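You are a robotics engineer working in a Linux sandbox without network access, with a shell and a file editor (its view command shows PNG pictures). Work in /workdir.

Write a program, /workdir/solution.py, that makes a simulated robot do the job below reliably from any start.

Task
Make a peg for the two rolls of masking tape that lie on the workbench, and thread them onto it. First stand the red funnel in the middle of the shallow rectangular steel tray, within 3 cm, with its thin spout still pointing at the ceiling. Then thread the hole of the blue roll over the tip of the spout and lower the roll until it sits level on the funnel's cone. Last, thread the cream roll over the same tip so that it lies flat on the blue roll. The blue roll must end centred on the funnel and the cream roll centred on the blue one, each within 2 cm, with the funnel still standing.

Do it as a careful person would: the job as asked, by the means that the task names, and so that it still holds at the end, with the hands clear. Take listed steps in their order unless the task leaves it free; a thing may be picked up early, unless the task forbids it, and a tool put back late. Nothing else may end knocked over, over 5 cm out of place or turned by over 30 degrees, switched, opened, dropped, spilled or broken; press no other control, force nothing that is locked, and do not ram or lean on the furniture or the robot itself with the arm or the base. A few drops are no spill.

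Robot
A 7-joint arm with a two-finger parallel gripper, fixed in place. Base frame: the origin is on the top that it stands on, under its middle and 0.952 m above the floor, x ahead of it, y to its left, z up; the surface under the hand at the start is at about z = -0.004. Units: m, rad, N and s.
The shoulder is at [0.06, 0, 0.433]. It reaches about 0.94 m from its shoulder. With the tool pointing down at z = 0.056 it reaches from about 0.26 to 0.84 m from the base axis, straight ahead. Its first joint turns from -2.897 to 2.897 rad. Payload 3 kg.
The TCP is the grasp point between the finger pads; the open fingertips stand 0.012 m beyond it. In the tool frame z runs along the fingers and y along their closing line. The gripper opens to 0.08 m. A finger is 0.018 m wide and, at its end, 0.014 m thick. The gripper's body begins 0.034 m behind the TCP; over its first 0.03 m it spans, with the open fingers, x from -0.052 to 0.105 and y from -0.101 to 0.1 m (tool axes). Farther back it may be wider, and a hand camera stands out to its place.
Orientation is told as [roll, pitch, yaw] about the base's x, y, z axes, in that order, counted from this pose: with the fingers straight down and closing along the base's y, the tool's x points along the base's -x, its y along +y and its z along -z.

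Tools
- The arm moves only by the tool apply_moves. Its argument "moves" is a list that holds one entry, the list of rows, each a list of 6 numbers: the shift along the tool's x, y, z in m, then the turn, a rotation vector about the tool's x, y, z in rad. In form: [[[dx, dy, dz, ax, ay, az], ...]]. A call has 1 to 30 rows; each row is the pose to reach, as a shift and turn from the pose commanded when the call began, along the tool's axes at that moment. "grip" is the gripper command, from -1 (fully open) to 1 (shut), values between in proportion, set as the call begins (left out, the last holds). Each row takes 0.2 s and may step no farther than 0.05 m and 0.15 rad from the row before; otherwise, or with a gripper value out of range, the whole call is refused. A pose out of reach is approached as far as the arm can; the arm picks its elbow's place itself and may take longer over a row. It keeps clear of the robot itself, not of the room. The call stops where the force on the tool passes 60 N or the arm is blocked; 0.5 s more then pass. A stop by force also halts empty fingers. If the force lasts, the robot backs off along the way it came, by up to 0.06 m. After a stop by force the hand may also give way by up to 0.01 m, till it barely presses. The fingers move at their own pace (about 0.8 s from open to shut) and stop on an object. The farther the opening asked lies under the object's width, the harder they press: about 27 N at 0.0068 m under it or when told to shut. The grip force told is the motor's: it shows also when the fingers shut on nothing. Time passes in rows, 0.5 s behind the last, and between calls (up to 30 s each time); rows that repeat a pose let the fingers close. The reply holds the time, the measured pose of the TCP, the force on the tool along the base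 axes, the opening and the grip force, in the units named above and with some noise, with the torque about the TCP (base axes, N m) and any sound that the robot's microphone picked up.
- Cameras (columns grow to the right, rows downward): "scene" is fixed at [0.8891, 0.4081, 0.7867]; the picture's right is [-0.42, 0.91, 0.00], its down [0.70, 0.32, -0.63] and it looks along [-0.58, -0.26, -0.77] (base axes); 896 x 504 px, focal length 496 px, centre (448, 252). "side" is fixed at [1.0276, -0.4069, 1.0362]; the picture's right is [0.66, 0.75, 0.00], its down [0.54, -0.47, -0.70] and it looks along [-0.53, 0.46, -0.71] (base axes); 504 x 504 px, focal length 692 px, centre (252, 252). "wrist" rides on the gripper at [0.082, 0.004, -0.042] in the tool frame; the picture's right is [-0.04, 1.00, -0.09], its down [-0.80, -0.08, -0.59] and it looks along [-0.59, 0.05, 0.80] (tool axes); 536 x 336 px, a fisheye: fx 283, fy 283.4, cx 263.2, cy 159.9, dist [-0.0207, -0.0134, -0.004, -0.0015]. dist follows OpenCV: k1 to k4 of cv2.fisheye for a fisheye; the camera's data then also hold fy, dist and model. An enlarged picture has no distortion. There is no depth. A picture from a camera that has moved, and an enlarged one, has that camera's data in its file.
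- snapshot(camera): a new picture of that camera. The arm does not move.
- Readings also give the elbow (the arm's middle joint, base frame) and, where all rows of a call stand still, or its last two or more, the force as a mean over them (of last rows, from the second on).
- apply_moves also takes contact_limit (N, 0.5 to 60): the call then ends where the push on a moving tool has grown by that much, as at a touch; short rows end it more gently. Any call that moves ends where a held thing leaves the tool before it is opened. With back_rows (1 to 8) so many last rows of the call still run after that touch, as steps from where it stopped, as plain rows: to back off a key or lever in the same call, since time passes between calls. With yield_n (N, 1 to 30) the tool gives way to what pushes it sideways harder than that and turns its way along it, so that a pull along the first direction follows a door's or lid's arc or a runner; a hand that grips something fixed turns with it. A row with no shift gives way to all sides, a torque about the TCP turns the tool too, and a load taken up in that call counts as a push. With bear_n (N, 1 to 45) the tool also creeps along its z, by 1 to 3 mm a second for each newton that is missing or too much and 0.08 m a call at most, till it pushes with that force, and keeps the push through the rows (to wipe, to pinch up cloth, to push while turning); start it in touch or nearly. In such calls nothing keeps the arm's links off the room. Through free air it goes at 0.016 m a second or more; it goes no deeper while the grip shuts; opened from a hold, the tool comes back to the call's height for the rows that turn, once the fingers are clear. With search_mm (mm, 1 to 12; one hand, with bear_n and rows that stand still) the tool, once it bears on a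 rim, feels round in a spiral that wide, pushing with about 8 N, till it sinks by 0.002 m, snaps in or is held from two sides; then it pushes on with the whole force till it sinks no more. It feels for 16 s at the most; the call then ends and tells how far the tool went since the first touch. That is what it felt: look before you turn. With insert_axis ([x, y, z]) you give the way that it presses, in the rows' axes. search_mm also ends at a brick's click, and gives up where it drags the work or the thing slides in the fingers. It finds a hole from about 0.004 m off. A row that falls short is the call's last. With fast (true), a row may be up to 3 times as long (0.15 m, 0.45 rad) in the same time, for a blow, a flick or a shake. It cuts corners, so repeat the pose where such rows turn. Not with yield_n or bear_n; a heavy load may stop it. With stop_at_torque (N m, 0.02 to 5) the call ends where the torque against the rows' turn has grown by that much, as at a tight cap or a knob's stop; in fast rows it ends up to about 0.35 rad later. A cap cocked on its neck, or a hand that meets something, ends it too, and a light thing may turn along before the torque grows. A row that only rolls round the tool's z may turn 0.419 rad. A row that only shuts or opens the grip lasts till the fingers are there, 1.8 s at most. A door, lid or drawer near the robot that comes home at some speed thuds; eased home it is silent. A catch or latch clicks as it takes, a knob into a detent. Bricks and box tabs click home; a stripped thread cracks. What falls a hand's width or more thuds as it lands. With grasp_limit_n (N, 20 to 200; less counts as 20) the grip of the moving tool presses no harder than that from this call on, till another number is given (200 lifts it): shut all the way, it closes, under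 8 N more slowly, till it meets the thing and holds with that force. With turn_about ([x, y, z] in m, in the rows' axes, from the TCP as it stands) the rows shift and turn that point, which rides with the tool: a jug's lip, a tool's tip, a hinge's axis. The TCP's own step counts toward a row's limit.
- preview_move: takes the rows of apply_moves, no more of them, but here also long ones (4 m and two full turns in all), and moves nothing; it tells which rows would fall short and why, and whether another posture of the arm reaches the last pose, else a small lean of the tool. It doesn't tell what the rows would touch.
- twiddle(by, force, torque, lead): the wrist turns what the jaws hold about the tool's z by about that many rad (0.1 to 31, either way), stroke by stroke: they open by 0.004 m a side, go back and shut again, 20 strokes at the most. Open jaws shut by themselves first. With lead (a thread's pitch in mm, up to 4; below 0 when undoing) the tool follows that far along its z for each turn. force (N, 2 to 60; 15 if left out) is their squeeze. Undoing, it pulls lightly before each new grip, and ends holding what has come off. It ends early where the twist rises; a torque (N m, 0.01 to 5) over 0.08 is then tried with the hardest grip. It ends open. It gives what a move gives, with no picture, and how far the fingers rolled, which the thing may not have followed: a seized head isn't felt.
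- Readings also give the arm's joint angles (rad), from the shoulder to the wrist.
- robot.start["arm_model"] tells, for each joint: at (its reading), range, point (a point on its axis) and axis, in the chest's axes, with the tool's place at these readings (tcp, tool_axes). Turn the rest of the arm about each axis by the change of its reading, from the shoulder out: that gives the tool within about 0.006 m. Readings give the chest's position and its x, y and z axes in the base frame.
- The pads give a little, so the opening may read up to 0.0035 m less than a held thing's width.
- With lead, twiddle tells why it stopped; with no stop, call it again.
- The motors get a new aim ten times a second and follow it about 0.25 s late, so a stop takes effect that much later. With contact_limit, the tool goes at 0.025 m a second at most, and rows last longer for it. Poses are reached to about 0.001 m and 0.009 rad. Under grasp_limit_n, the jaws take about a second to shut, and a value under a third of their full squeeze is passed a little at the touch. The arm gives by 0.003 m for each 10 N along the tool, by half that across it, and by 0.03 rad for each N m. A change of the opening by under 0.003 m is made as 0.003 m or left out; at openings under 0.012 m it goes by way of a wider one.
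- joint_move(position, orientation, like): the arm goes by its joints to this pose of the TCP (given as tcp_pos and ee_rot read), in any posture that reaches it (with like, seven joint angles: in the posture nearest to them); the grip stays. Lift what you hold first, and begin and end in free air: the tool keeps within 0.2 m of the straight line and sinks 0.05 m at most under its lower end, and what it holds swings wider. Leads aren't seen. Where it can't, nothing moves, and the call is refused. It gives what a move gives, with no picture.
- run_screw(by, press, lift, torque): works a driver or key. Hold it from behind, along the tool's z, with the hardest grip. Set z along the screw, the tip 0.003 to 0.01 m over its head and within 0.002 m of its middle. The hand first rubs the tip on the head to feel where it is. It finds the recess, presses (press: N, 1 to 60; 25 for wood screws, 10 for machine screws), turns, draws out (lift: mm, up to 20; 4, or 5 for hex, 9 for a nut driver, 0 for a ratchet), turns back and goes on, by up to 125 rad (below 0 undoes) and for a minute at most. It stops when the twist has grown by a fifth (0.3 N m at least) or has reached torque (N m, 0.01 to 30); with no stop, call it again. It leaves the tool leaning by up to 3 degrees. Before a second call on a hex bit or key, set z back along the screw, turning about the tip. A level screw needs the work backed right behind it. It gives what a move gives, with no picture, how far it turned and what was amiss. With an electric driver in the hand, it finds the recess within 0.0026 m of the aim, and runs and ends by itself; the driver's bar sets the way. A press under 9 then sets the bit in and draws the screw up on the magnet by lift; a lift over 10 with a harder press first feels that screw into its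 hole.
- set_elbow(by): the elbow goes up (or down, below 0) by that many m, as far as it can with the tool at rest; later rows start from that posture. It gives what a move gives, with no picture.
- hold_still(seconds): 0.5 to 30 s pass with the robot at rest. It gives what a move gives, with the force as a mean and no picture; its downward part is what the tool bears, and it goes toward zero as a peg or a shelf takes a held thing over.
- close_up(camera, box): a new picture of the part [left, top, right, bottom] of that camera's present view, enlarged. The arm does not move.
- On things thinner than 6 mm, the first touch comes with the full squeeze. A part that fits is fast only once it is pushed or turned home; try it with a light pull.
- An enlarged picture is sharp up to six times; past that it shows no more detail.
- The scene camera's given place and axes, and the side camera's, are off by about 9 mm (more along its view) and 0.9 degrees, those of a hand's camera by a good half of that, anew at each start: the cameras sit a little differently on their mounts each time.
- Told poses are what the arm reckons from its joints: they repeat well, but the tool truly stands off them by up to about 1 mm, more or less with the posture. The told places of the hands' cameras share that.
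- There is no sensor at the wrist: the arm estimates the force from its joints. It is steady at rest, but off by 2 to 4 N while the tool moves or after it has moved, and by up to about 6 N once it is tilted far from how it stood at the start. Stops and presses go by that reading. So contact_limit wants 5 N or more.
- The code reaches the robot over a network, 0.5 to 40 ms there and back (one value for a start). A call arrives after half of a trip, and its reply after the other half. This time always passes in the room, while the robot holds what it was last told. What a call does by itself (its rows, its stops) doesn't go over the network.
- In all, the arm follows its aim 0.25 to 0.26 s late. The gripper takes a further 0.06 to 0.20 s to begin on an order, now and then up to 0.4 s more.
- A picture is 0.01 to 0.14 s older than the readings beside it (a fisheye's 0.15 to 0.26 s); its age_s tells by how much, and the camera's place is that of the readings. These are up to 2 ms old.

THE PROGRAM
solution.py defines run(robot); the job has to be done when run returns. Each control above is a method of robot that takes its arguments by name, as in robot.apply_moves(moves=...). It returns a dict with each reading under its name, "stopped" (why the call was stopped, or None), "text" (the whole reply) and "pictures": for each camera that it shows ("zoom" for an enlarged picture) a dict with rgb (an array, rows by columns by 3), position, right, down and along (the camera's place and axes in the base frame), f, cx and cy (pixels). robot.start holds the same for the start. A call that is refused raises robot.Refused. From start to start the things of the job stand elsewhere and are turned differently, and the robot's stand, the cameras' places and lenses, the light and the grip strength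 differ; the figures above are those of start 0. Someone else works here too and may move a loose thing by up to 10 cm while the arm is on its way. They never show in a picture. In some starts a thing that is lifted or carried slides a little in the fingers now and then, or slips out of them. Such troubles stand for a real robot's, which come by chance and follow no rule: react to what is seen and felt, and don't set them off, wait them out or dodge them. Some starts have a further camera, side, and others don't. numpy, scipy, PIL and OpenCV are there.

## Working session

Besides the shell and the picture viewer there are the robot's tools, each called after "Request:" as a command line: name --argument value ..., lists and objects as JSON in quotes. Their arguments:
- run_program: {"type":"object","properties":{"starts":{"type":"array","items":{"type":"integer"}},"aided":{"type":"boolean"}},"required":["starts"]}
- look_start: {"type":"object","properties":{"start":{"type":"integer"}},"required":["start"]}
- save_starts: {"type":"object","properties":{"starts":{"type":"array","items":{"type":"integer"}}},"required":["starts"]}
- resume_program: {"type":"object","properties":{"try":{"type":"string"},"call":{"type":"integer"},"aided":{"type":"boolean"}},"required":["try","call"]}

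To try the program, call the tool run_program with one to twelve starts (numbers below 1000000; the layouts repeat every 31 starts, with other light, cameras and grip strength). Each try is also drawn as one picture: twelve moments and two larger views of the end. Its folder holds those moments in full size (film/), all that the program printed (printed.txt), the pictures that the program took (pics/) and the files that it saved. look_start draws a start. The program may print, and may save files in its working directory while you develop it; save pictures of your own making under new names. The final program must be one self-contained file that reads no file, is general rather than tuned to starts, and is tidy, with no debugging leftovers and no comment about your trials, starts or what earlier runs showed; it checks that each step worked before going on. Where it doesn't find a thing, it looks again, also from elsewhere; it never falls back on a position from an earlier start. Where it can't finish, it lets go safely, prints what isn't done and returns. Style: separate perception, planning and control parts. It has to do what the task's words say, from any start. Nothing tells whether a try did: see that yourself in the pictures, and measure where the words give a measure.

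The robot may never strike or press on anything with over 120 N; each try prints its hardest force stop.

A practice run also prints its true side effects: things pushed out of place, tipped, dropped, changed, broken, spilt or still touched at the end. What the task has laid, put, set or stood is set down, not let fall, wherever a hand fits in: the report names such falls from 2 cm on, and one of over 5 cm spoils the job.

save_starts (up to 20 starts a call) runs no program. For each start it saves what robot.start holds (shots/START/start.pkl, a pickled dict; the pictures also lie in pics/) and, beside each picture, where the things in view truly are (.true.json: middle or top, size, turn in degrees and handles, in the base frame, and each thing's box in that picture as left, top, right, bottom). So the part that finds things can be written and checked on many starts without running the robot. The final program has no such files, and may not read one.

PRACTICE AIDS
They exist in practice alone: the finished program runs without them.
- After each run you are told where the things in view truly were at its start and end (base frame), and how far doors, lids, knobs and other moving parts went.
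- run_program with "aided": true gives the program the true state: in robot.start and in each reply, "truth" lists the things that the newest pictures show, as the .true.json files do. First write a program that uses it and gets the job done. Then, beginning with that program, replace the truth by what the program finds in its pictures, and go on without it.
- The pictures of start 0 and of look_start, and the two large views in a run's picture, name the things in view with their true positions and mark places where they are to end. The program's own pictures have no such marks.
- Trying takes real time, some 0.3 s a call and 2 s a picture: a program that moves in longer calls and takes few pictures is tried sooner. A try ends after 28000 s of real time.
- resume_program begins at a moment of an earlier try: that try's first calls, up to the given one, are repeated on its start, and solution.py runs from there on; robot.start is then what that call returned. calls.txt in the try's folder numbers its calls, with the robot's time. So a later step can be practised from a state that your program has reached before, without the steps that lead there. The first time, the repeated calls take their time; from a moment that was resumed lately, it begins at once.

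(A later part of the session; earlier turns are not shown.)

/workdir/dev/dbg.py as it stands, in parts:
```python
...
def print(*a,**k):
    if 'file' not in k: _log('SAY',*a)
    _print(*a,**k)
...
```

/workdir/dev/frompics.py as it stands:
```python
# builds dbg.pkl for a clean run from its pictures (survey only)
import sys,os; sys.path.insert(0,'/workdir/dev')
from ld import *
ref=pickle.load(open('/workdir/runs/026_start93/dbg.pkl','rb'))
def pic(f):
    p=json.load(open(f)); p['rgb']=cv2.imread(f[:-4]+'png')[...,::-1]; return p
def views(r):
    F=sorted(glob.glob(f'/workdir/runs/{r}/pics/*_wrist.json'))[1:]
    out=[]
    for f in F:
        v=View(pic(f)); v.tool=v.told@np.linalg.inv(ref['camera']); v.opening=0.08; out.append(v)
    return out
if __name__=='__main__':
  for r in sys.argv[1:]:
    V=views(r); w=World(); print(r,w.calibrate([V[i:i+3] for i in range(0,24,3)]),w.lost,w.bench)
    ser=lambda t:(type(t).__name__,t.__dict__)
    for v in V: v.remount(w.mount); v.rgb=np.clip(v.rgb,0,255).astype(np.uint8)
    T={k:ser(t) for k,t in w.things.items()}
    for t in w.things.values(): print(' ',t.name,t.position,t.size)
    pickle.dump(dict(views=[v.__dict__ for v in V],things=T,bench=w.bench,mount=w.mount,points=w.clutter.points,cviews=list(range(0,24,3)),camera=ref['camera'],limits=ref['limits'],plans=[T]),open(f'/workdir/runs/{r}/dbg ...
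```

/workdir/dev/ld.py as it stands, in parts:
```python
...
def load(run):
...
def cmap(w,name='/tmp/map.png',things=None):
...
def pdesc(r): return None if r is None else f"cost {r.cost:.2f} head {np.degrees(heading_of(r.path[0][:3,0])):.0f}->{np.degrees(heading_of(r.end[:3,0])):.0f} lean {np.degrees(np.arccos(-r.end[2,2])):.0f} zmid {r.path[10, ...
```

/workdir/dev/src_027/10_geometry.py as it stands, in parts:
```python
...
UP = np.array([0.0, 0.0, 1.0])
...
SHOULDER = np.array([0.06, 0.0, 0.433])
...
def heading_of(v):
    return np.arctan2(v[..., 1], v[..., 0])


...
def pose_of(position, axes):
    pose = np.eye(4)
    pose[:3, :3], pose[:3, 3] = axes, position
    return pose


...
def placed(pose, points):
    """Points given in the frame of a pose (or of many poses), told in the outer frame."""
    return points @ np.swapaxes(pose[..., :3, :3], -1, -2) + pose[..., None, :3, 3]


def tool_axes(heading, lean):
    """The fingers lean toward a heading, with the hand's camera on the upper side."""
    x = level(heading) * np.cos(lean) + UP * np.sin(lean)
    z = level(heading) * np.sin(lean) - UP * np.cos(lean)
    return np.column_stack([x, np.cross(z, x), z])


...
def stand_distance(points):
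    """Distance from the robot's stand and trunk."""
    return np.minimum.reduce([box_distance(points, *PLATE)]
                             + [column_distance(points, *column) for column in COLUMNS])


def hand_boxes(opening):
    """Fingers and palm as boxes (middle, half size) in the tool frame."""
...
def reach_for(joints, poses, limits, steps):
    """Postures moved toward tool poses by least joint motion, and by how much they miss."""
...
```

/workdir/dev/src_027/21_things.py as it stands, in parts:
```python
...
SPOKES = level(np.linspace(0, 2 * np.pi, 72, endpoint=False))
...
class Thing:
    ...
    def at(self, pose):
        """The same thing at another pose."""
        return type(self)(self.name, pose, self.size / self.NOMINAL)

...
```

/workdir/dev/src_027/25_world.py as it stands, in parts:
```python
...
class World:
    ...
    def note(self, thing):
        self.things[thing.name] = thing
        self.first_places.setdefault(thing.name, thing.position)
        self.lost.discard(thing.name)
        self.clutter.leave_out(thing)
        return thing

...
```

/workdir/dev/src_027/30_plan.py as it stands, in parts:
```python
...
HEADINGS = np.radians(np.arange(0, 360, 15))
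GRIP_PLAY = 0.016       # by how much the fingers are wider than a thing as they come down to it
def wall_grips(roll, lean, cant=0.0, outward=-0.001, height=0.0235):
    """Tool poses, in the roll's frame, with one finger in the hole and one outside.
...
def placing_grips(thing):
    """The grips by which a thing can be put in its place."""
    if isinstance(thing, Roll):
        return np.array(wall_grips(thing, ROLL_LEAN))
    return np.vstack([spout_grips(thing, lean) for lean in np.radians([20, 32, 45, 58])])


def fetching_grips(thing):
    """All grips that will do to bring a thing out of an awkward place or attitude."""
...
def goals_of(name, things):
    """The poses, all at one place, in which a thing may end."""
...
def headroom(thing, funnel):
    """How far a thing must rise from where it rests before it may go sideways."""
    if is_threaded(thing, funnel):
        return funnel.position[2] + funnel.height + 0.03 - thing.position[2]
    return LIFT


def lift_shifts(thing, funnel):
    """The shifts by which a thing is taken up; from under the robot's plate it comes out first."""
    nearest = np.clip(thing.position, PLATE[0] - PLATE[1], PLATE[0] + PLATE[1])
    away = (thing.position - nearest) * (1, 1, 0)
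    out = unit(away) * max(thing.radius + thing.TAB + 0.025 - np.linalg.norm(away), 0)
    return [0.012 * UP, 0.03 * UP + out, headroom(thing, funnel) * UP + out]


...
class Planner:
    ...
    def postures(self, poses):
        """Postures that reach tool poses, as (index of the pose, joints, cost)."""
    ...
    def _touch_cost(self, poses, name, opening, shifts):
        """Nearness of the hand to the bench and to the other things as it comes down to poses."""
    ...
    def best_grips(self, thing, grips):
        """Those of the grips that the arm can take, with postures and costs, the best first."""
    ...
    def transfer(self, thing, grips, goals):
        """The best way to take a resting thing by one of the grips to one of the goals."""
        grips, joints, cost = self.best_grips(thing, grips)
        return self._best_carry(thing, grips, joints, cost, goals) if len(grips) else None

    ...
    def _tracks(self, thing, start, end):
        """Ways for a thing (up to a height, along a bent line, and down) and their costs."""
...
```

```bash
cd /workdir && cat > dev/why.py <<'E'
import sys; sys.path.insert(0,'/workdir/dev')
from ld import *
def why(w,P,name):
    t=w.things[name]
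    for tag,G in(('place',placing_grips(t)),('fetch',fetching_grips(t))):
        poses=t.pose@G
        tc=P._touch_cost(poses,name,t.grip_width+GRIP_PLAY,np.outer((0,0.03,0.06,0.1,0.14),UP))
        idx,q,c=P.postures(poses)
        g,j,cc=P.best_grips(t,G)
        print(tag,'touch ok',(tc<100).sum(),'posture ok',len(set(idx)),'both',len(g),cc[:3])
    goals=goals_of(name,w.things); f=w.things['funnel']
    tr,tc=P._tracks(t,t.position+lift_shifts(t,f)[-1],goals[0,:3,3]+headroom(t.at(goals[0]),f)*UP); print('tracks',np.sort(tc)[:4])
    print(pdesc(P.transfer(t,placing_grips(t),goals)))
E
cat > /tmp/a.py <<'E'
import sys; sys.path.insert(0,'dev')
from why import *
d,V,w,P=load('027_start26'); f=w.things['funnel']; w.note(f.at(pose_of((0.0753,0.8659,w.bench),f.pose[:3,:3]))); why(w,P,'funnel'); a=cmap(w)
d,V,w,P=load('027_start25'); why(w,P,'funnel'); b=cmap(w)
d,V,w,P=load('027_start22'); why(w,P,'funnel'); c=cmap(w)
d,V,w,P=load('027_start20'); e=cmap(w)
for n in('funnel','blue'): w.things[n]=w.things[n].at(goals_of(n,w.things)[0])
why(w,P,'cream')
cv2.imwrite('/tmp/a.png',cv2.resize(np.vstack([np.hstack([a,b]),np.hstack([c,e])]),None,fx=0.75,fy=0.75,interpolation=cv2.INTER_AREA))
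E
python /tmp/a.py
```

```text
place touch ok 35 posture ok 13 both 55 [0.992 1.029 1.031]
fetch touch ok 44 posture ok 20 both 88 [0.265 0.266 0.306]
tracks [171.31 171.56 171.56 171.81]
None
place touch ok 94 posture ok 64 both 100 [0.001 0.002 0.004]
fetch touch ok 118 posture ok 78 both 100 [0.001 0.002 0.003]
tracks [160.496 160.623 160.678 160.822]
None
place touch ok 72 posture ok 70 both 100 [0.003 0.006 0.006]
fetch touch ok 90 posture ok 88 both 100 [0.002 0.003 0.004]
tracks [0.51  0.756 0.77  0.809]
cost 0.51 head 102->103 lean 45 zmid 0.15 q [-1.   0.4 -0.   2.7  0.3  0.8 -0. ]
place touch ok 0 posture ok 1 both 0 []
fetch touch ok 0 posture ok 1 both 0 []
tracks [170.49 170.74 170.74 170.99]
None
```

View /tmp/a.png

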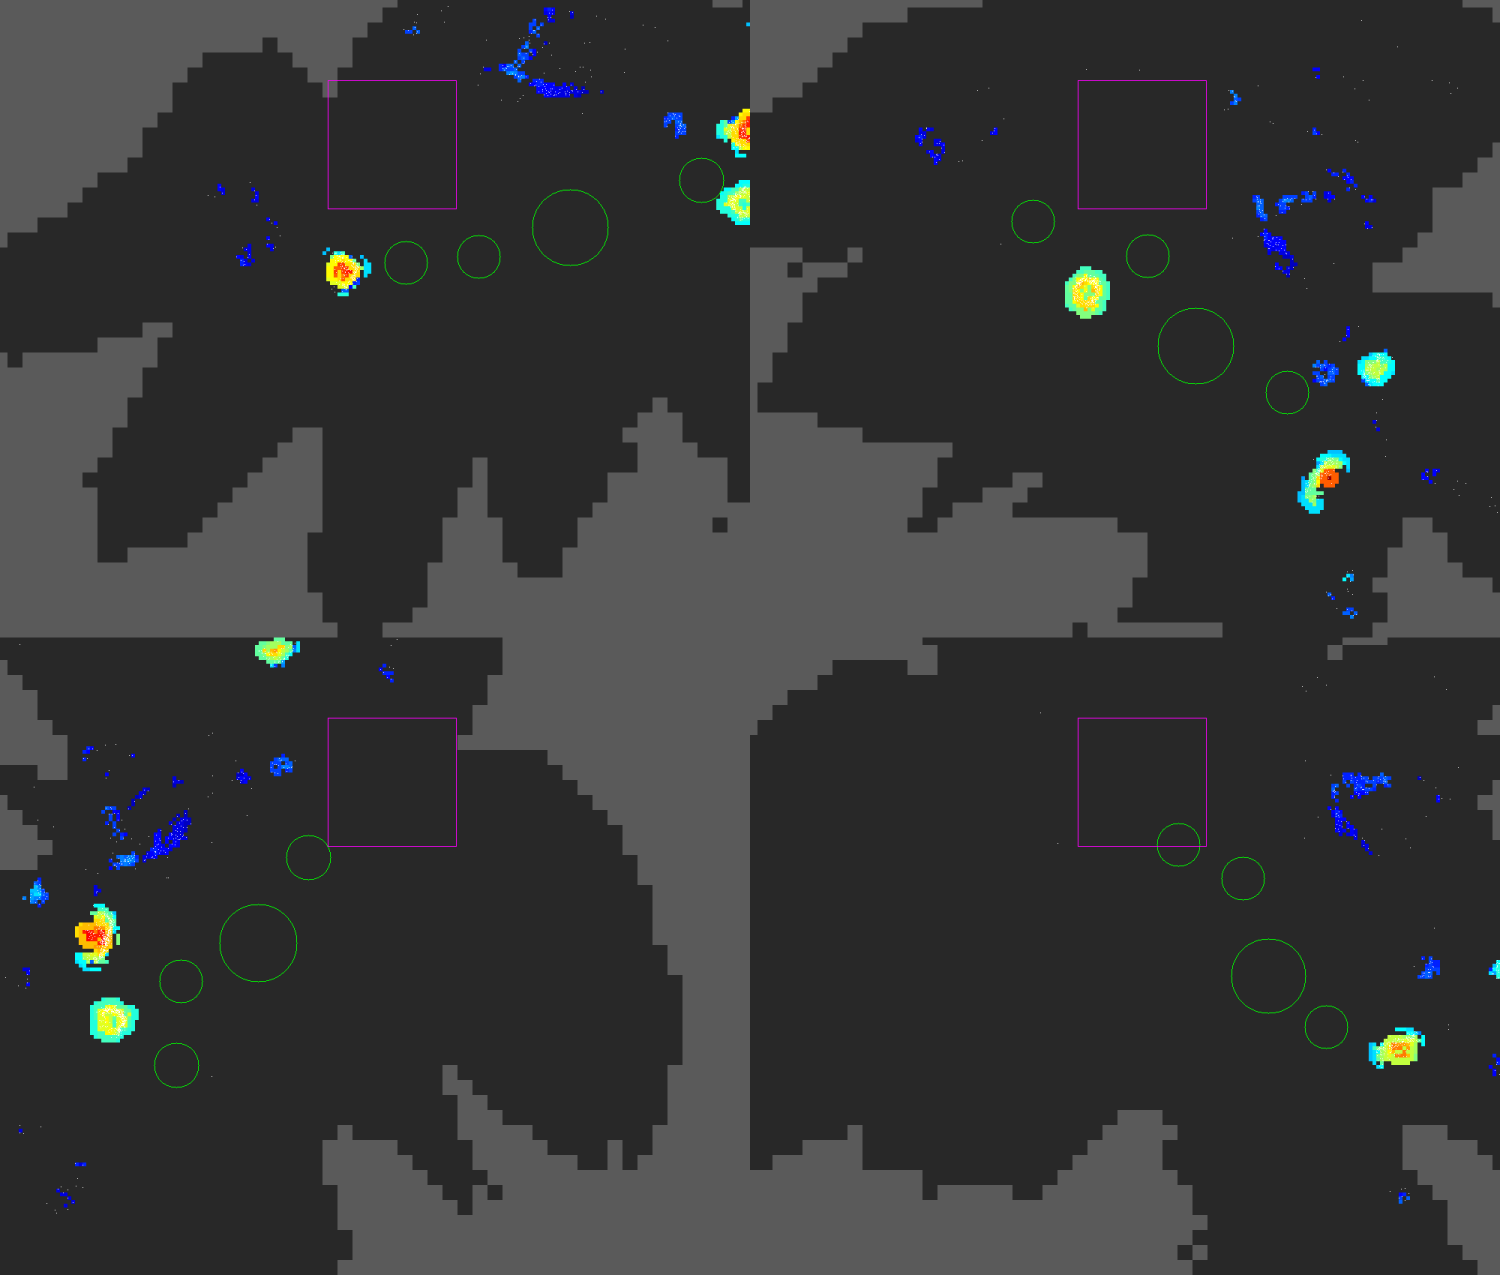

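```bash
cd /workdir; cat > /tmp/a.py <<'E'
import sys; sys.path.insert(0,'dev')
from why import *
d,V,w,P=load('027_start20'); t=w.things['cream']; print(P.limits.T, P.camera[:3,3],t.position,t.size)
def pts(opening):
    B=np.vstack([hand_boxes(opening),P.fittings[:1]])
    def surf(m,h):
        g=np.stack(np.meshgrid(*[np.linspace(-x,x,2+int(2*x/0.007)) for x in h]),-1).reshape(-1,3); return m+g[(np.abs(np.abs(g)-h)<1e-9).any(1)]
    cam=placed(P.camera,surf(np.array([0,0,-0.02]),np.array([0.018,0.018,0.02])))
    cyl=np.vstack([0.046*SPOKES[::3]+z*UP for z in np.arange(-0.112,-0.2,-0.01)])
    return np.vstack([surf(*b) for b in B]+[cam,cyl,surf(np.array([0.05,0,-0.086]),np.array([0.035,0.012,0.008]))])
def ik(poses):
    seeds=np.array([(-0.8*s,0.4,s,2.0,f,g,r) for s in(0,-0.6,0.6,-1.3,1.3) for r in(-2.7,-0.8,1.1) for f,g in((0,0.9),(1.5,0.9),(-1.5,0.9))])
    idx=np.repeat(np.arange(len(poses)),len(seeds)); q=np.tile(seeds,(len(poses),1)); q[:,0]+=heading_of(poses[idx,:3,3]-0.2*poses[idx,:3,2]-SHOULDER)
    q,m=reach_for(np.clip(q,*P.limits.T),poses[idx],P.limits,40)
    sp=np.minimum(q-P.limits[:,0],P.limits[:,1]-q).min(1); sp[m>0.002]=-1
    sp=sp.reshape(len(poses),-1); return sp.max(1),q.reshape(len(poses),-1,7)[np.arange(len(poses)),sp.argmax(1)]
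def hook(lean,off):
    return [pose_of(off*np.array([1.,0,0])+t.height*UP,tool_axes(h,lean)) for h in HEADINGS]
for x in(0.148,0.125):
  t=t.at(pose_of((x,0.139,w.bench),np.eye(3))); print('x',x)
  for kind in('wall','hook'):
    Q=pts(0.034 if kind=='wall' else 0)
    for lean in(-50,-35,-20,0,25,40,50,60,70):
        G=wall_grips(t,np.radians(lean)) if kind=='wall' else hook(np.radians(lean),0.022)
        poses=t.pose@np.array(G); p=placed(poses,Q); cl=stand_distance(p).min(1); fl=p[...,2].min()-w.bench
        o=np.argsort(-cl)[:5]; o=o[cl[o]>0]
        if not len(o): print(kind,lean,'-'); continue
        sp,q=ik(poses[o])
        print(kind,lean,f'floor {fl*1000:.0f}',*[f"h{np.degrees(heading_of(poses[k,:3,0])):.0f}:{cl[k]*1000:.0f}mm/{s:.2f}" for k,s in zip(o,sp)],q[sp.argmax()].round(1))
E
python /tmp/a.py
```

```text
[[-2.862 -1.728 -2.862  0.105 -2.862 -0.576 -3.648]
 [ 2.862  1.728  2.862  3.037  2.862  3.124  2.077]] [ 0.089 -0.004 -0.043] [ 0.148  0.138 -0.006] [0.058 0.039 0.026]
x 0.148
wall -50 floor -36 h15:10mm/0.42 h-15:10mm/0.41 h30:4mm/0.46 h-30:4mm/0.39 h0:2mm/0.37 [-0.5  1.1  0.6  2.6 -1.1  1.1 -2.3]
wall -35 -
wall -20 -
wall 0 -
wall 25 -
wall 40 floor 9 h180:4mm/0.30 h180:4mm/0.41 h-165:4mm/0.34 h165:4mm/0.39 h-165:3mm/0.43 [ 2.   1.  -0.7  2.6  1.5  1.3 -0.5]
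wall 50 floor 9 h-165:7mm/0.45 h165:6mm/0.46 h180:6mm/0.50 h180:6mm/0.40 h-165:6mm/0.53 [ 2.   1.1 -0.8  2.5  1.4  1.5 -0.5]
wall 60 floor 1 h150:14mm/0.51 h-150:14mm/0.56 h-165:14mm/0.55 h165:13mm/0.56 h180:10mm/0.61 [ 1.6  1.1 -0.7  2.4  1.3  1.5 -0.4]
wall 70 floor -10 h-150:23mm/0.67 h150:23mm/0.61 h-165:23mm/0.64 h165:21mm/0.66 h-135:18mm/0.69 [ 0.1  1.   0.4  2.3 -0.5  1.2  0.4]
hook -50 floor -33 h0:21mm/0.43 h15:17mm/0.47 h-15:17mm/0.38 h30:11mm/0.50 h45:1mm/0.52 [-0.3  1.1  0.7  2.5 -1.   1.1 -2.4]
hook -35 floor -7 h0:3mm/0.33 [ 2.4 -1.1 -2.5  2.7 -1.4  0.7 -1.8]
hook -20 -
hook 0 -
hook 25 -
hook 40 floor 11 h-165:6mm/0.40 h165:6mm/0.34 h180:6mm/0.38 h-150:3mm/0.43 [ 2.   1.1 -0.8  2.6  1.4  1.2 -0.7]
hook 50 floor 11 h180:12mm/0.47 h-165:11mm/0.51 h-150:11mm/0.53 h165:10mm/0.43 h-135:1mm/0.53 [ 2.   1.1 -0.7  2.5  1.1  1.2 -0.7]
hook 60 floor 4 h180:20mm/0.58 h-165:19mm/0.60 h165:18mm/0.53 h-150:18mm/0.62 h-135:10mm/0.62 [ 1.7  1.  -0.6  2.4  0.8  1.2 -0.6]
hook 70 floor -7 h180:30mm/0.67 h-165:29mm/0.70 h165:27mm/0.63 h-150:26mm/0.72 h-135:20mm/0.72 [ 1.4  1.  -0.4  2.3  0.5  1.2 -0.4]
x 0.125
wall -50 -
wall -35 -
wall -20 -
wall 0 -
wall 25 -
wall 40 floor 9 h180:1mm/0.38 [ 1.7  0.9 -0.6  2.7  1.6  1.1 -0.4]
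wall 50 floor 9 h180:6mm/0.46 h180:4mm/0.36 h-165:1mm/0.41 h165:1mm/0.42 [ 1.9  1.1 -0.7  2.6  1.6  1.5 -0.4]
wall 60 floor 1 h-165:6mm/0.51 h180:6mm/0.56 h165:6mm/0.52 h180:6mm/0.46 h-150:4mm/0.55 [ 1.7  1.1 -0.6  2.5  1.4  1.5 -0.4]
wall 70 floor -10 h-150:13mm/0.64 h-135:12mm/0.66 h150:10mm/0.57 h-120:10mm/0.69 h-105:10mm/0.71 [ 0.5  1.   0.4  2.3 -0.7  1.3  0.4]
hook -50 -
hook -35 -
hook -20 -
hook 0 -
hook 25 -
hook 40 floor 11 h180:6mm/0.34 h-165:1mm/0.37 [ 1.9  1.  -0.7  2.7  1.5  1.2 -0.6]
hook 50 floor 11 h180:8mm/0.43 h-165:8mm/0.47 h165:3mm/0.38 h-150:1mm/0.50 [ 2.1  1.2 -0.8  2.5  1.3  1.5 -0.7]
hook 60 floor 4 h180:10mm/0.53 h-165:9mm/0.57 h-150:9mm/0.58 h165:8mm/0.49 h-135:1mm/0.59 [ 1.8  1.  -0.6  2.4  0.9  1.2 -0.6]
hook 70 floor -7 h180:17mm/0.63 h-165:15mm/0.66 h165:13mm/0.58 h-150:11mm/0.69 h-135:7mm/0.69 [ 1.6  1.  -0.4  2.3  0.6  1.3 -0.4]
```

```bash
cd /workdir && wc -l dev/src/* && cat dev/src/30_plan*
```

```text
   14 dev/src/00_head.py
  147 dev/src/10_geometry.py
  107 dev/src/20_views.py
  185 dev/src/21_things.py
  125 dev/src/22_spot.py
  182 dev/src/23_fit.py
  105 dev/src/24_clutter.py
  204 dev/src/25_world.py
  428 dev/src/30_plan.py
  104 dev/src/40_control.py
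  346 dev/src/50_job.py
 1947 total
# ======================================================================================
# Planning: grips
# ======================================================================================

# A roll is held by its wall with the hand leaning sideways this far, so that the spout passes
# in front of the palm while the back of the hand still clears the bench.
ROLL_LEAN = np.radians(50)
HEADINGS = np.radians(np.arange(0, 360, 15))
GRIP_PLAY = 0.016       # by how much the fingers are wider than a thing as they come down to it


def wall_grips(roll, lean, cant=0.0, outward=-0.001, height=0.0235):
    """Tool poses, in the roll's frame, with one finger in the hole and one outside.

    With a cant, the fingers point toward the roll's middle, which lengthens the arm's reach.
    """
    grips = []
    for heading, side in itertools.product(HEADINGS, (-1, 1)):
        axes = tool_axes(heading, lean)
        radial = side * axes[:, 1]
        wall = ((roll.radius + roll.hole) / 2 + outward) * radial + height * UP
        grips.append(pose_of(wall - 0.004 * np.sin(lean) * level(heading),
                             turn(cant * np.cross(UP, radial)) @ axes))
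    return grips


def spout_grips(funnel, lean, depth=1.0, short=0.0):
    """Tool poses, in the funnel's frame, on the spout and clear of its tip and of the cone."""
    depth = min(depth, 0.034 / abs(np.cos(lean)) - 0.008, 0.424 * funnel.height - 0.02)
    return [pose_of((funnel.height - depth) * UP - short * level(heading), tool_axes(heading, lean))
            for heading in HEADINGS]


def placing_grips(thing):
    """The grips by which a thing can be put in its place."""
    if isinstance(thing, Roll):
        return np.array(wall_grips(thing, ROLL_LEAN))
    return np.vstack([spout_grips(thing, lean) for lean in np.radians([20, 32, 45, 58])])


def fetching_grips(thing):
    """All grips that will do to bring a thing out of an awkward place or attitude."""
    if isinstance(thing, Roll):
        more = (wall_grips(thing, 0.0) + wall_grips(thing, ROLL_LEAN / 2)
                + wall_grips(thing, 0.0, np.radians(28), 0.005, thing.height + 0.002))
    elif thing.tilt < 1:
        more = spout_grips(thing, np.radians(47), depth=0.012, short=0.005)
    else:
        more = np.vstack([spout_grips(thing, lean) for lean in np.radians([-62, 82, 92])])
    return np.vstack([placing_grips(thing), more])


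def levelling_touches(roll):
    """Tool poses, in a leaning roll's frame, with the shut fingertips on its highest part."""
    high = unit(UP - roll.axis[2] * roll.axis) * (roll.radius - 0.007) + roll.height * roll.axis
    return np.linalg.inv(roll.pose) @ np.array(
        [pose_of(roll.position + high - axes @ (-0.009, 0, 0.012), axes)
         for axes in (tool_axes(heading, ROLL_LEAN) for heading in HEADINGS)])


def closed_grip(thing, grip):
    """A grip once the pads have drawn the thing to the middle between them."""
    closing = unit(grip[:3, 1] * (1, 1, 0))
    aside = grip[:3, 3] @ closing
    wall = (thing.radius + thing.hole) / 2 - 0.001 if isinstance(thing, Roll) else 0.0
    return shifted(grip, (np.sign(aside) * wall - aside) * closing)


def approach_direction(thing):
    return thing.axis if thing.tilt < 1 else UP


# ======================================================================================
# Planning: goals
# ======================================================================================

STEPS = ("funnel", "blue", "cream")
BASES = {"funnel": "tray", "blue": "funnel", "cream": "blue"}
DIP = 0.017             # by how much the held side of a roll is the higher as it meets the cone
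LIFT = 0.055
SAG = 0.015             # room under a carried thing, should it slide down in the fingers


def level_goals(place):
    return np.array([pose_of(place, turn(heading * UP)) for heading in HEADINGS])


def goals_of(name, things):
    """The poses, all at one place, in which a thing may end."""
    base = things[BASES[name]]
    if name == "funnel":        # its tab must point along the tray, or it would rest on the rim
        return np.array([pose_of(base.position + base.FLOOR * UP, turn((base.heading + off) * UP))
                         for off in np.radians([0, -12, 12, 180, 168, 192])])
    rise = base.seat(things[name].hole) if name == "blue" else base.height
    return level_goals(base.position + rise * UP)


def is_in_place(name, things):
    thing, place = things[name], goals_of(name, things)[0, :3, 3]
    return (off_centre(thing, things[BASES[name]]) < (0.022 if name == "funnel" else 0.013)
            and abs(thing.position[2] - place[2]) < 0.008 and thing.tilt < np.radians(5))


def dipped(tool, place, hole):
    """A tool pose that holds a roll level at a place on the cone, with the held side raised.

    The finger in the hole would meet the cone before the roll does. So the far side of the hole
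    goes to its seat first, and the held side follows when the fingers open.
    """
    toward = unit((tool[:3, 3] - place) * (1, 1, 0))
    return turned(tool, DIP / (2 * hole) * np.cross(toward, UP), place - hole * toward)


def in_the_way(name, world):
    """The rolls that lie on a thing or in its place, the highest first."""
    thing, place = world.things[name], goals_of(name, world.things)[0, :3, 3]
    if is_loaded_in_tray(thing, world):
        return []

    def overlaps(roll, middle):
        gaps = np.linalg.norm((placed(roll.pose, roll.face()) - middle)[:, :2], axis=1)
        return gaps.min() < thing.radius + 0.004

    rolls = [other for other in world.others(name) if other.name in STEPS[STEPS.index(name):]
             and (overlaps(other, place) or overlaps(other, thing.position)
                  and other.position[2] > thing.position[2] + 0.003)]
    return [roll.name for roll in sorted(rolls, key=lambda roll: -roll.position[2])]


def is_threaded(thing, funnel):
    middle = funnel.local(thing.position + thing.height / 2 * thing.axis)
    return (isinstance(thing, Roll) and np.hypot(*middle[:2]) < thing.hole
            and 0 < middle[2] < funnel.height)


def is_loaded_in_tray(thing, world):
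    """Whether the thing is the funnel, standing in the tray with a roll on it."""
    return (isinstance(thing, Funnel) and thing.tilt < 0.05
            and world.things["tray"].surrounds(thing.position)
            and any(is_threaded(other, thing) for other in world.others(thing.name)))


def headroom(thing, funnel):
    """How far a thing must rise from where it rests before it may go sideways."""
    if is_threaded(thing, funnel):
        return funnel.position[2] + funnel.height + 0.03 - thing.position[2]
    return LIFT


def lift_shifts(thing, funnel):
    """The shifts by which a thing is taken up; from under the robot's plate it comes out first."""
    nearest = np.clip(thing.position, PLATE[0] - PLATE[1], PLATE[0] + PLATE[1])
    away = (thing.position - nearest) * (1, 1, 0)
    out = unit(away) * max(thing.radius + thing.TAB + 0.025 - np.linalg.norm(away), 0)
    return [0.012 * UP, 0.03 * UP + out, headroom(thing, funnel) * UP + out]


def free_places(name, world):
    """Bare places on the bench where a thing can be put aside, the best first."""
    thing, tray = world.things[name], world.things["tray"]
    # Whatever lies between the robot's foot and places where things stood is on the bench.
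    corners = [world.bench * UP, *world.first_places.values()]
    places = np.mean(list(itertools.combinations_with_replacement(corners, 8)), axis=1)
    disc = np.vstack([share * (thing.radius + 0.02) * SPOKES[::4] for share in (0.5, 1.0)])
    points = places[:, None] + disc + 0.015 * UP
    room = np.min([other.distance(points) for other in world.others(name)]
                  + [world.clutter.distance(points), stand_distance(points + 0.07 * UP),
                     box_distance(tray.local(points), 0.0, tray.size)], axis=(0, 2))
    cost = (risk(room, 0.07, 0.005) + 6 * np.abs(np.hypot(*(places - SHOULDER).T[:2]) - 0.5)
            + np.linalg.norm(places - thing.position, axis=1))
    while cost.min() < PROHIBITIVE:
        place = places[cost.argmin()]
        cost += (np.linalg.norm(places - place, axis=1) < 0.1) * PROHIBITIVE
        yield place


# ======================================================================================
# Planning: ways for the arm
# ======================================================================================

PROHIBITIVE = 100.0
TRAVEL_HEIGHT = 0.39


@dataclass
class Carry:
    """Tool poses from the grip to where the thing hangs over its goal."""
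    cost: float
    grip: np.ndarray
    joints: np.ndarray
    path: np.ndarray
    end: np.ndarray


def risk(clearance, comfort, least):
    """A cost that grows as a clearance shrinks, and is prohibitive under the least."""
    return (3 * (np.maximum(comfort - clearance, 0) / (comfort - least)) ** 2
            + (clearance < least) * PROHIBITIVE)


def way_cost(costs):
    """The cost of ways from the costs of their steps."""
    worst = costs.max(axis=-1)
    return 0.5 * worst + 2 * costs.mean(axis=-1) + (worst > PROHIBITIVE / 2) * PROHIBITIVE


def box_edge_points(middle, half, spacing=0.008):
    corners = middle + half * np.array(list(itertools.product((-1, 1), repeat=3)))
    return np.vstack([np.linspace(a, b, 2 + int(np.linalg.norm(b - a) / spacing))
                      for a, b in itertools.combinations(corners, 2) if (a != b).sum() == 1])


class Planner:
    HEIGHTS = (0.0, 0.03, 0.12, 0.2, 0.28)                  # of a track, over the least
    BENDS = (0.0, 0.1, -0.1, 0.2, -0.2, 0.32, -0.32, 0.45, -0.45)
    SHARES = np.r_[np.zeros(4), np.linspace(0, 1, 20), np.ones(3)]      # of the way, at each step

    def __init__(self, world, limits, camera):
        """Camera is the hand camera's pose in the tool frame."""
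        self.world, self.limits, self.camera = world, limits, camera
        self.failed_grips = []
        housing = camera[:3, 3] - 0.02 * camera[:3, 2]
        self.hand_balls = np.array(
            [(0, y, z, 0.021) for y in np.linspace(-0.083, 0.083, 6) for z in (-0.053, -0.092)]
            + [(0, y, -0.008, 0.02) for y in (-0.033, 0.033)]
            + [(-0.039, 0, -0.066, 0.024), (*housing, 0.026), (0.05, 0, -0.086, 0.014),
               (0, 0.085, -0.115, 0.02), (-0.05, -0.05, -0.132, 0.028), (0, 0, -0.14, 0.05),
               (0, 0, -0.19, 0.05), (0, 0, -0.22, 0.055)])
        self.fittings = np.array([[(-0.041, 0, -0.066), (0.011, 0.016, 0.02)],
                                  [housing, (0.018, 0.018, 0.018)]])

    # ---- costs ----

    def postures(self, poses):
        """Postures that reach tool poses, as (index of the pose, joints, cost)."""
        seeds = np.array([(-0.8 * swivel, 0.4, swivel, 2.0, 0, 0.9, roll)
                          for swivel in (0, -0.6, 0.6) for roll in (-2.7, -0.8, 1.1)])
        index = np.repeat(np.arange(len(poses)), len(seeds))
        joints = np.tile(seeds, (len(poses), 1))
        joints[:, 0] += heading_of(poses[index, :3, 3] - 0.2 * poses[index, :3, 2] - SHOULDER)
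        joints, miss = reach_for(np.clip(joints, *self.limits.T), poses[index], self.limits, 40)
        cost = self._posture_cost(joints, miss) + 0.2 * np.abs(joints[:, 2] * joints[:, 1])
        _, distinct = np.unique(np.c_[index, np.round(joints / 0.4)], axis=0, return_index=True)
        keep = distinct[cost[distinct] < PROHIBITIVE]
        return index[keep], joints[keep], cost[keep]

    def _posture_cost(self, joints, miss):
        """Nearness to the joints' ends, to full stretch, to the stand and to the clutter."""
        spare = np.minimum(joints - self.limits[:, 0], self.limits[:, 1] - joints).min(axis=-1)
        cost = (risk(spare, 0.3, 0.03) + risk(joints[..., 3], 0.95, 0.49)
                + np.maximum(np.abs(joints[..., 4]) - 1.5, 0) + (miss > 0.002) * PROHIBITIVE)
        return cost + self._room_cost(*self._arm_balls(arm_frames(joints)))

    def _arm_balls(self, frames):
        wrist = placed(frames[..., 4, :, :], np.array(
            [(0, 0, 0), (0, 0.07, 0), (0, -0.07, 0), (0, 0.06, -0.1), (0, -0.06, -0.1),
             (0, 0, -0.2), (0, 0, -0.29), (0.08, 0, -0.38)]))
        hand = placed(frames[..., 7, :, :], self.hand_balls[:, :3])
        return np.concatenate([hand, wrist], axis=-2), np.r_[self.hand_balls[:, 3], [0.055] * 8]

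    def _room_cost(self, middles, radii):
        cost = risk((stand_distance(middles) - radii).min(axis=-1), 0.04, 0.006)
        if self.world.clutter is not None:
            cost += risk((self.world.clutter.distance(middles) - radii).min(axis=-1), 0.06, 0.004)
        return cost

    def _touch_cost(self, poses, name, opening, shifts):
        """Nearness of the hand to the bench and to the other things as it comes down to poses."""
        poses, back = np.unique(np.round(poses, 5) + 0.0, axis=0, return_inverse=True)
        rises = shifts[:, None, None]
        boxes = np.vstack([hand_boxes(opening), self.fittings])
        points = placed(poses, np.vstack([box_edge_points(*box) for box in boxes])) + rises
        gaps = np.min([thing.distance(points) + 0.004 * isinstance(thing, Funnel)   # it gives way
                       for thing in self.world.others(name)], axis=0)
        balls = placed(poses, self.hand_balls[:, :3]) + rises
        cost = (risk(gaps.min(axis=(0, 2)), 0.012, 0.001)
                + risk(points[0, ..., 2].min(axis=-1) - self.world.bench, 0.005, 0.0)
                + self._room_cost(balls, self.hand_balls[:, 3]).max(axis=0))
        return cost[back.ravel()]

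    def _trace(self, joints, paths):
        """The postures along paths of tool poses, and the cost of each of them."""
        trail, misses = [], []
        for step in range(paths.shape[1]):
            joints, miss = reach_for(joints, paths[:, step], self.limits, 3)
            trail.append(joints)
            misses.append(miss)
        trail = np.stack(trail, axis=1)
        return trail, self._posture_cost(trail, np.stack(misses, axis=1))

    # ---- looking and leaving ----

    def lookout(self, target, aside, height):
        """A high tool pose and posture from which the hand's camera sees a place."""
        outward = unit((target - SHOULDER) * (1, 1, 0))
        for swing, farthest in ((0.8, 0.58), (0.5, 0.54), (0.2, 0.48)):
            radius = np.clip((target - SHOULDER) @ outward, 0.85 - farthest, farthest)
            eye = (SHOULDER * (1, 1, 0) + radius * outward - aside * np.cross(UP, outward)
                   + height * UP)
            along = unit(target - eye)
            right = unit(np.cross(level(heading_of(outward) + np.sign(aside) * swing), along))
            axes = np.column_stack([right, np.cross(along, right), along]) @ turn((-0.1, 0, 0))
            pose = pose_of(eye, axes) @ np.linalg.inv(self.camera)
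            _, joints, cost = self.postures(pose[None])
            if len(cost) and cost.min() < 2:
                return pose, joints[cost.argmin()]
        return None

    def way_up(self, pose, joints, straight):
        """Tool poses from a pose up to the travelling height, and the posture there."""
        outward = unit((pose[:3, 3] - SHOULDER) * (1, 1, 0))
        rise = max(TRAVEL_HEIGHT - pose[2, 3], 0.0)
        knee = shifted(pose, min(straight, rise) * UP)
        asides = np.array([0.0, 0.07, -0.07, 0.14, -0.14, 0.21, -0.21])
        paths = np.array([[between(pose, knee, share) for share in np.linspace(0.25, 1, 4)]
                          + [between(knee, shifted(pose, rise * UP + aside * outward), share)
                             for share in np.linspace(0.1, 1, 10)] for aside in asides])
        trail, cost = self._trace(np.tile(joints, (len(paths), 1)), paths)
        best = np.argmin(cost.mean(axis=1) + cost[:, -1] + np.abs(asides))
        return [knee, paths[best, -1]], trail[best, -1]

    # ---- taking and carrying ----

    def best_grips(self, thing, grips):
        """Those of the grips that the arm can take, with postures and costs, the best first."""
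        poses = thing.pose @ grips
        lowest = 0.025 if is_threaded(thing, self.world.things["funnel"]) else 0.0
        shifts = np.outer((lowest, 0.03, 0.06), approach_direction(thing))
        touch = self._touch_cost(poses, thing.name, thing.grip_width + GRIP_PLAY,
                                 np.vstack([shifts, shifts[-1] + np.outer((0.04, 0.08), UP)]))
        for pose in self.failed_grips:
            touch += [3.0 * np.less(pose_gap(pose, other), (0.04, 0.4)).all() for other in poses]
        touch += 40 * grips[:, :2, 3] @ -thing.pose[2, :2] + 2 * np.sin(thing.tilt)     # high side
        usable = np.flatnonzero(touch < PROHIBITIVE)
        if not len(usable):
            return [], [], []
        index, joints, cost = self.postures(poses[usable])
        cost += touch[usable[index]]
        order = np.argsort(cost)[:100]
        return grips[usable[index[order]]], joints[order], cost[order]

    def transfer(self, thing, grips, goals):
        """The best way to take a resting thing by one of the grips to one of the goals."""
        grips, joints, cost = self.best_grips(thing, grips)
        return self._best_carry(thing, grips, joints, cost, goals) if len(grips) else None

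    def carry_on(self, thing, tool, joints, goals):
        """The best way to one of the goals for a thing that has been lifted."""
        grip = np.linalg.inv(thing.pose) @ tool
        return self._best_carry(thing, grip[None], joints[None], np.zeros(1), goals, lifted=True)

    def _best_carry(self, thing, grips, joints, start_cost, goals, lifted=False):
        """Try grips, goals and tracks in the order of their costs apart, till none can win."""
        funnel = self.world.things["funnel"]
        start = thing.position + (0 if lifted else lift_shifts(thing, funnel)[-1])
        hover = headroom(thing.at(goals[0]), funnel)
        tracks, track_cost = self._tracks(thing, start, goals[0, :3, 3] + hover * UP)
        ends = goals[None] @ grips[:, None]
        wrists = ends[..., :3, 3] - LINKS[-1, 2] * ends[..., :3, 2]
        end_cost = risk(0.8 - np.linalg.norm(wrists - SHOULDER, axis=-1), 0.08, 0.0)
        end_cost += self._touch_cost(ends.reshape(-1, 4, 4), thing.name, thing.grip_width,
                                     np.outer((0.025, 0.06, hover), UP)).reshape(end_cost.shape)
        twists = wrap(heading_of(goals[:, :3, 0]) - heading_of(levelled(thing, start)[:3, 0]))
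        twists = np.stack([twists, twists - 2 * np.pi * np.sign(twists)], axis=-1)
        bounds = ((start_cost[:, None] + end_cost)[:, :, None, None]
                  + 0.1 * twists[:, :, None] ** 2 + track_cost)
        order = np.argsort(bounds, axis=None)
        ranks = np.arange(6000)
        ranks = ranks + ranks ** 3 // 3_000_000         # ever sparser among the poorer ones
        best = None
        for batch in np.array_split(order[ranks[ranks < len(order)]], 40):
            if bounds.flat[batch[0]] > (best.cost - 0.3 if best else PROHIBITIVE):
                break
            grip, goal, twist, track = np.unravel_index(batch, bounds.shape)
            paths = self._routes(thing, tracks[track], twists[goal, twist]) @ grips[grip, None]
            cost = bounds.flat[batch] + self._arm_cost(thing, paths, joints[grip], hover)
            k = cost.argmin()
            if cost[k] < (best.cost if best else PROHIBITIVE):
                best = Carry(cost[k], grips[grip[k]], joints[grip[k]], paths[k],
                             ends[grip[k], goal[k]])
        return best

    def _tracks(self, thing, start, end):
        """Ways for a thing (up to a height, along a bent line, and down) and their costs."""
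        heights, bends = np.array(list(itertools.product(self.HEIGHTS, self.BENDS))).T
        vias = (start + end) / 2 + bends[:, None] * unit(np.cross(UP, end - start))
        s = self.SHARES[:, None]
        tracks = (1 - s) ** 2 * start + 2 * s * (1 - s) * vias[:, None] + s ** 2 * end
        cruise = self.world.bench + LIFT + heights[:, None]
        for place in (start, end):
            beyond = np.linalg.norm((tracks - place)[..., :2], axis=-1) - 0.1
            cruise = np.maximum(cruise, place[2] - 2 * np.maximum(beyond, 0))
        cruise = np.maximum(cruise, start[2] * (thing.tilt > 0.3))
        steps = np.arange(len(s))
        risen, sunk = np.minimum(steps / 4, 1), np.maximum(1 - steps[::-1] / 3, 0)
        tracks[..., 2] = (start[2] + risen * (cruise - start[2])) * (1 - sunk) + sunk * end[2]
        outline = np.vstack([thing.radius * SPOKES[::4] + z * UP for z in (-SAG, 0.026)])
        points = tracks[:, :, None] + outline
        points[..., 2] -= thing.radius * np.sin(thing.tilt) * (1 - s)
        cost = self._room_cost(points, thing.TAB) + self._passing_cost(thing, points, 0.0)
        return tracks, way_cost(cost) + 10 * heights + 2.5 * np.abs(bends)

    def _routes(self, thing, tracks, twists):
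        """Poses of a thing that is set upright and twisted as it goes along tracks."""
        s = self.SHARES[:, None]
        swing = turn_between(thing.pose[:3, :3], levelled(thing, thing.position)[:3, :3])
        routes = np.tile(np.eye(4), tracks.shape[:2] + (1, 1))
        routes[..., :3, 3] = tracks
        routes[..., :3, :3] = (turn(twists[:, None, None] * s * UP)
                               @ turn(np.minimum(1.4 * s, 1) * swing) @ thing.pose[:3, :3])
        return routes

    def _passing_cost(self, thing, middles, radii):
        """Nearness of moving balls to the bench and to the things other than the carried one."""
        gaps = np.min([other.distance(middles) for other in self.world.others(thing.name)]
                      + [middles[..., 2] - self.world.bench], axis=0)
        return risk((gaps - radii).min(axis=-1), 0.02, 0.003) / 2

    def _arm_cost(self, thing, paths, joints, hover):
        descent = np.repeat(paths[:, -1:], 3, axis=1)
        descent[:, :, 2, 3] -= hover * np.array([0.35, 0.7, 1.0])
        trail, cost = self._trace(joints, np.hstack([paths, descent]))
        cost[:, :paths.shape[1]] += self._passing_cost(
            thing, placed(paths, self.hand_balls[:, :3]), self.hand_balls[:, 3])
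        leap = np.abs(np.diff(trail, axis=1)).max(axis=(1, 2))
        return way_cost(cost) + 5 * np.maximum(leap - 0.3, 0)
```

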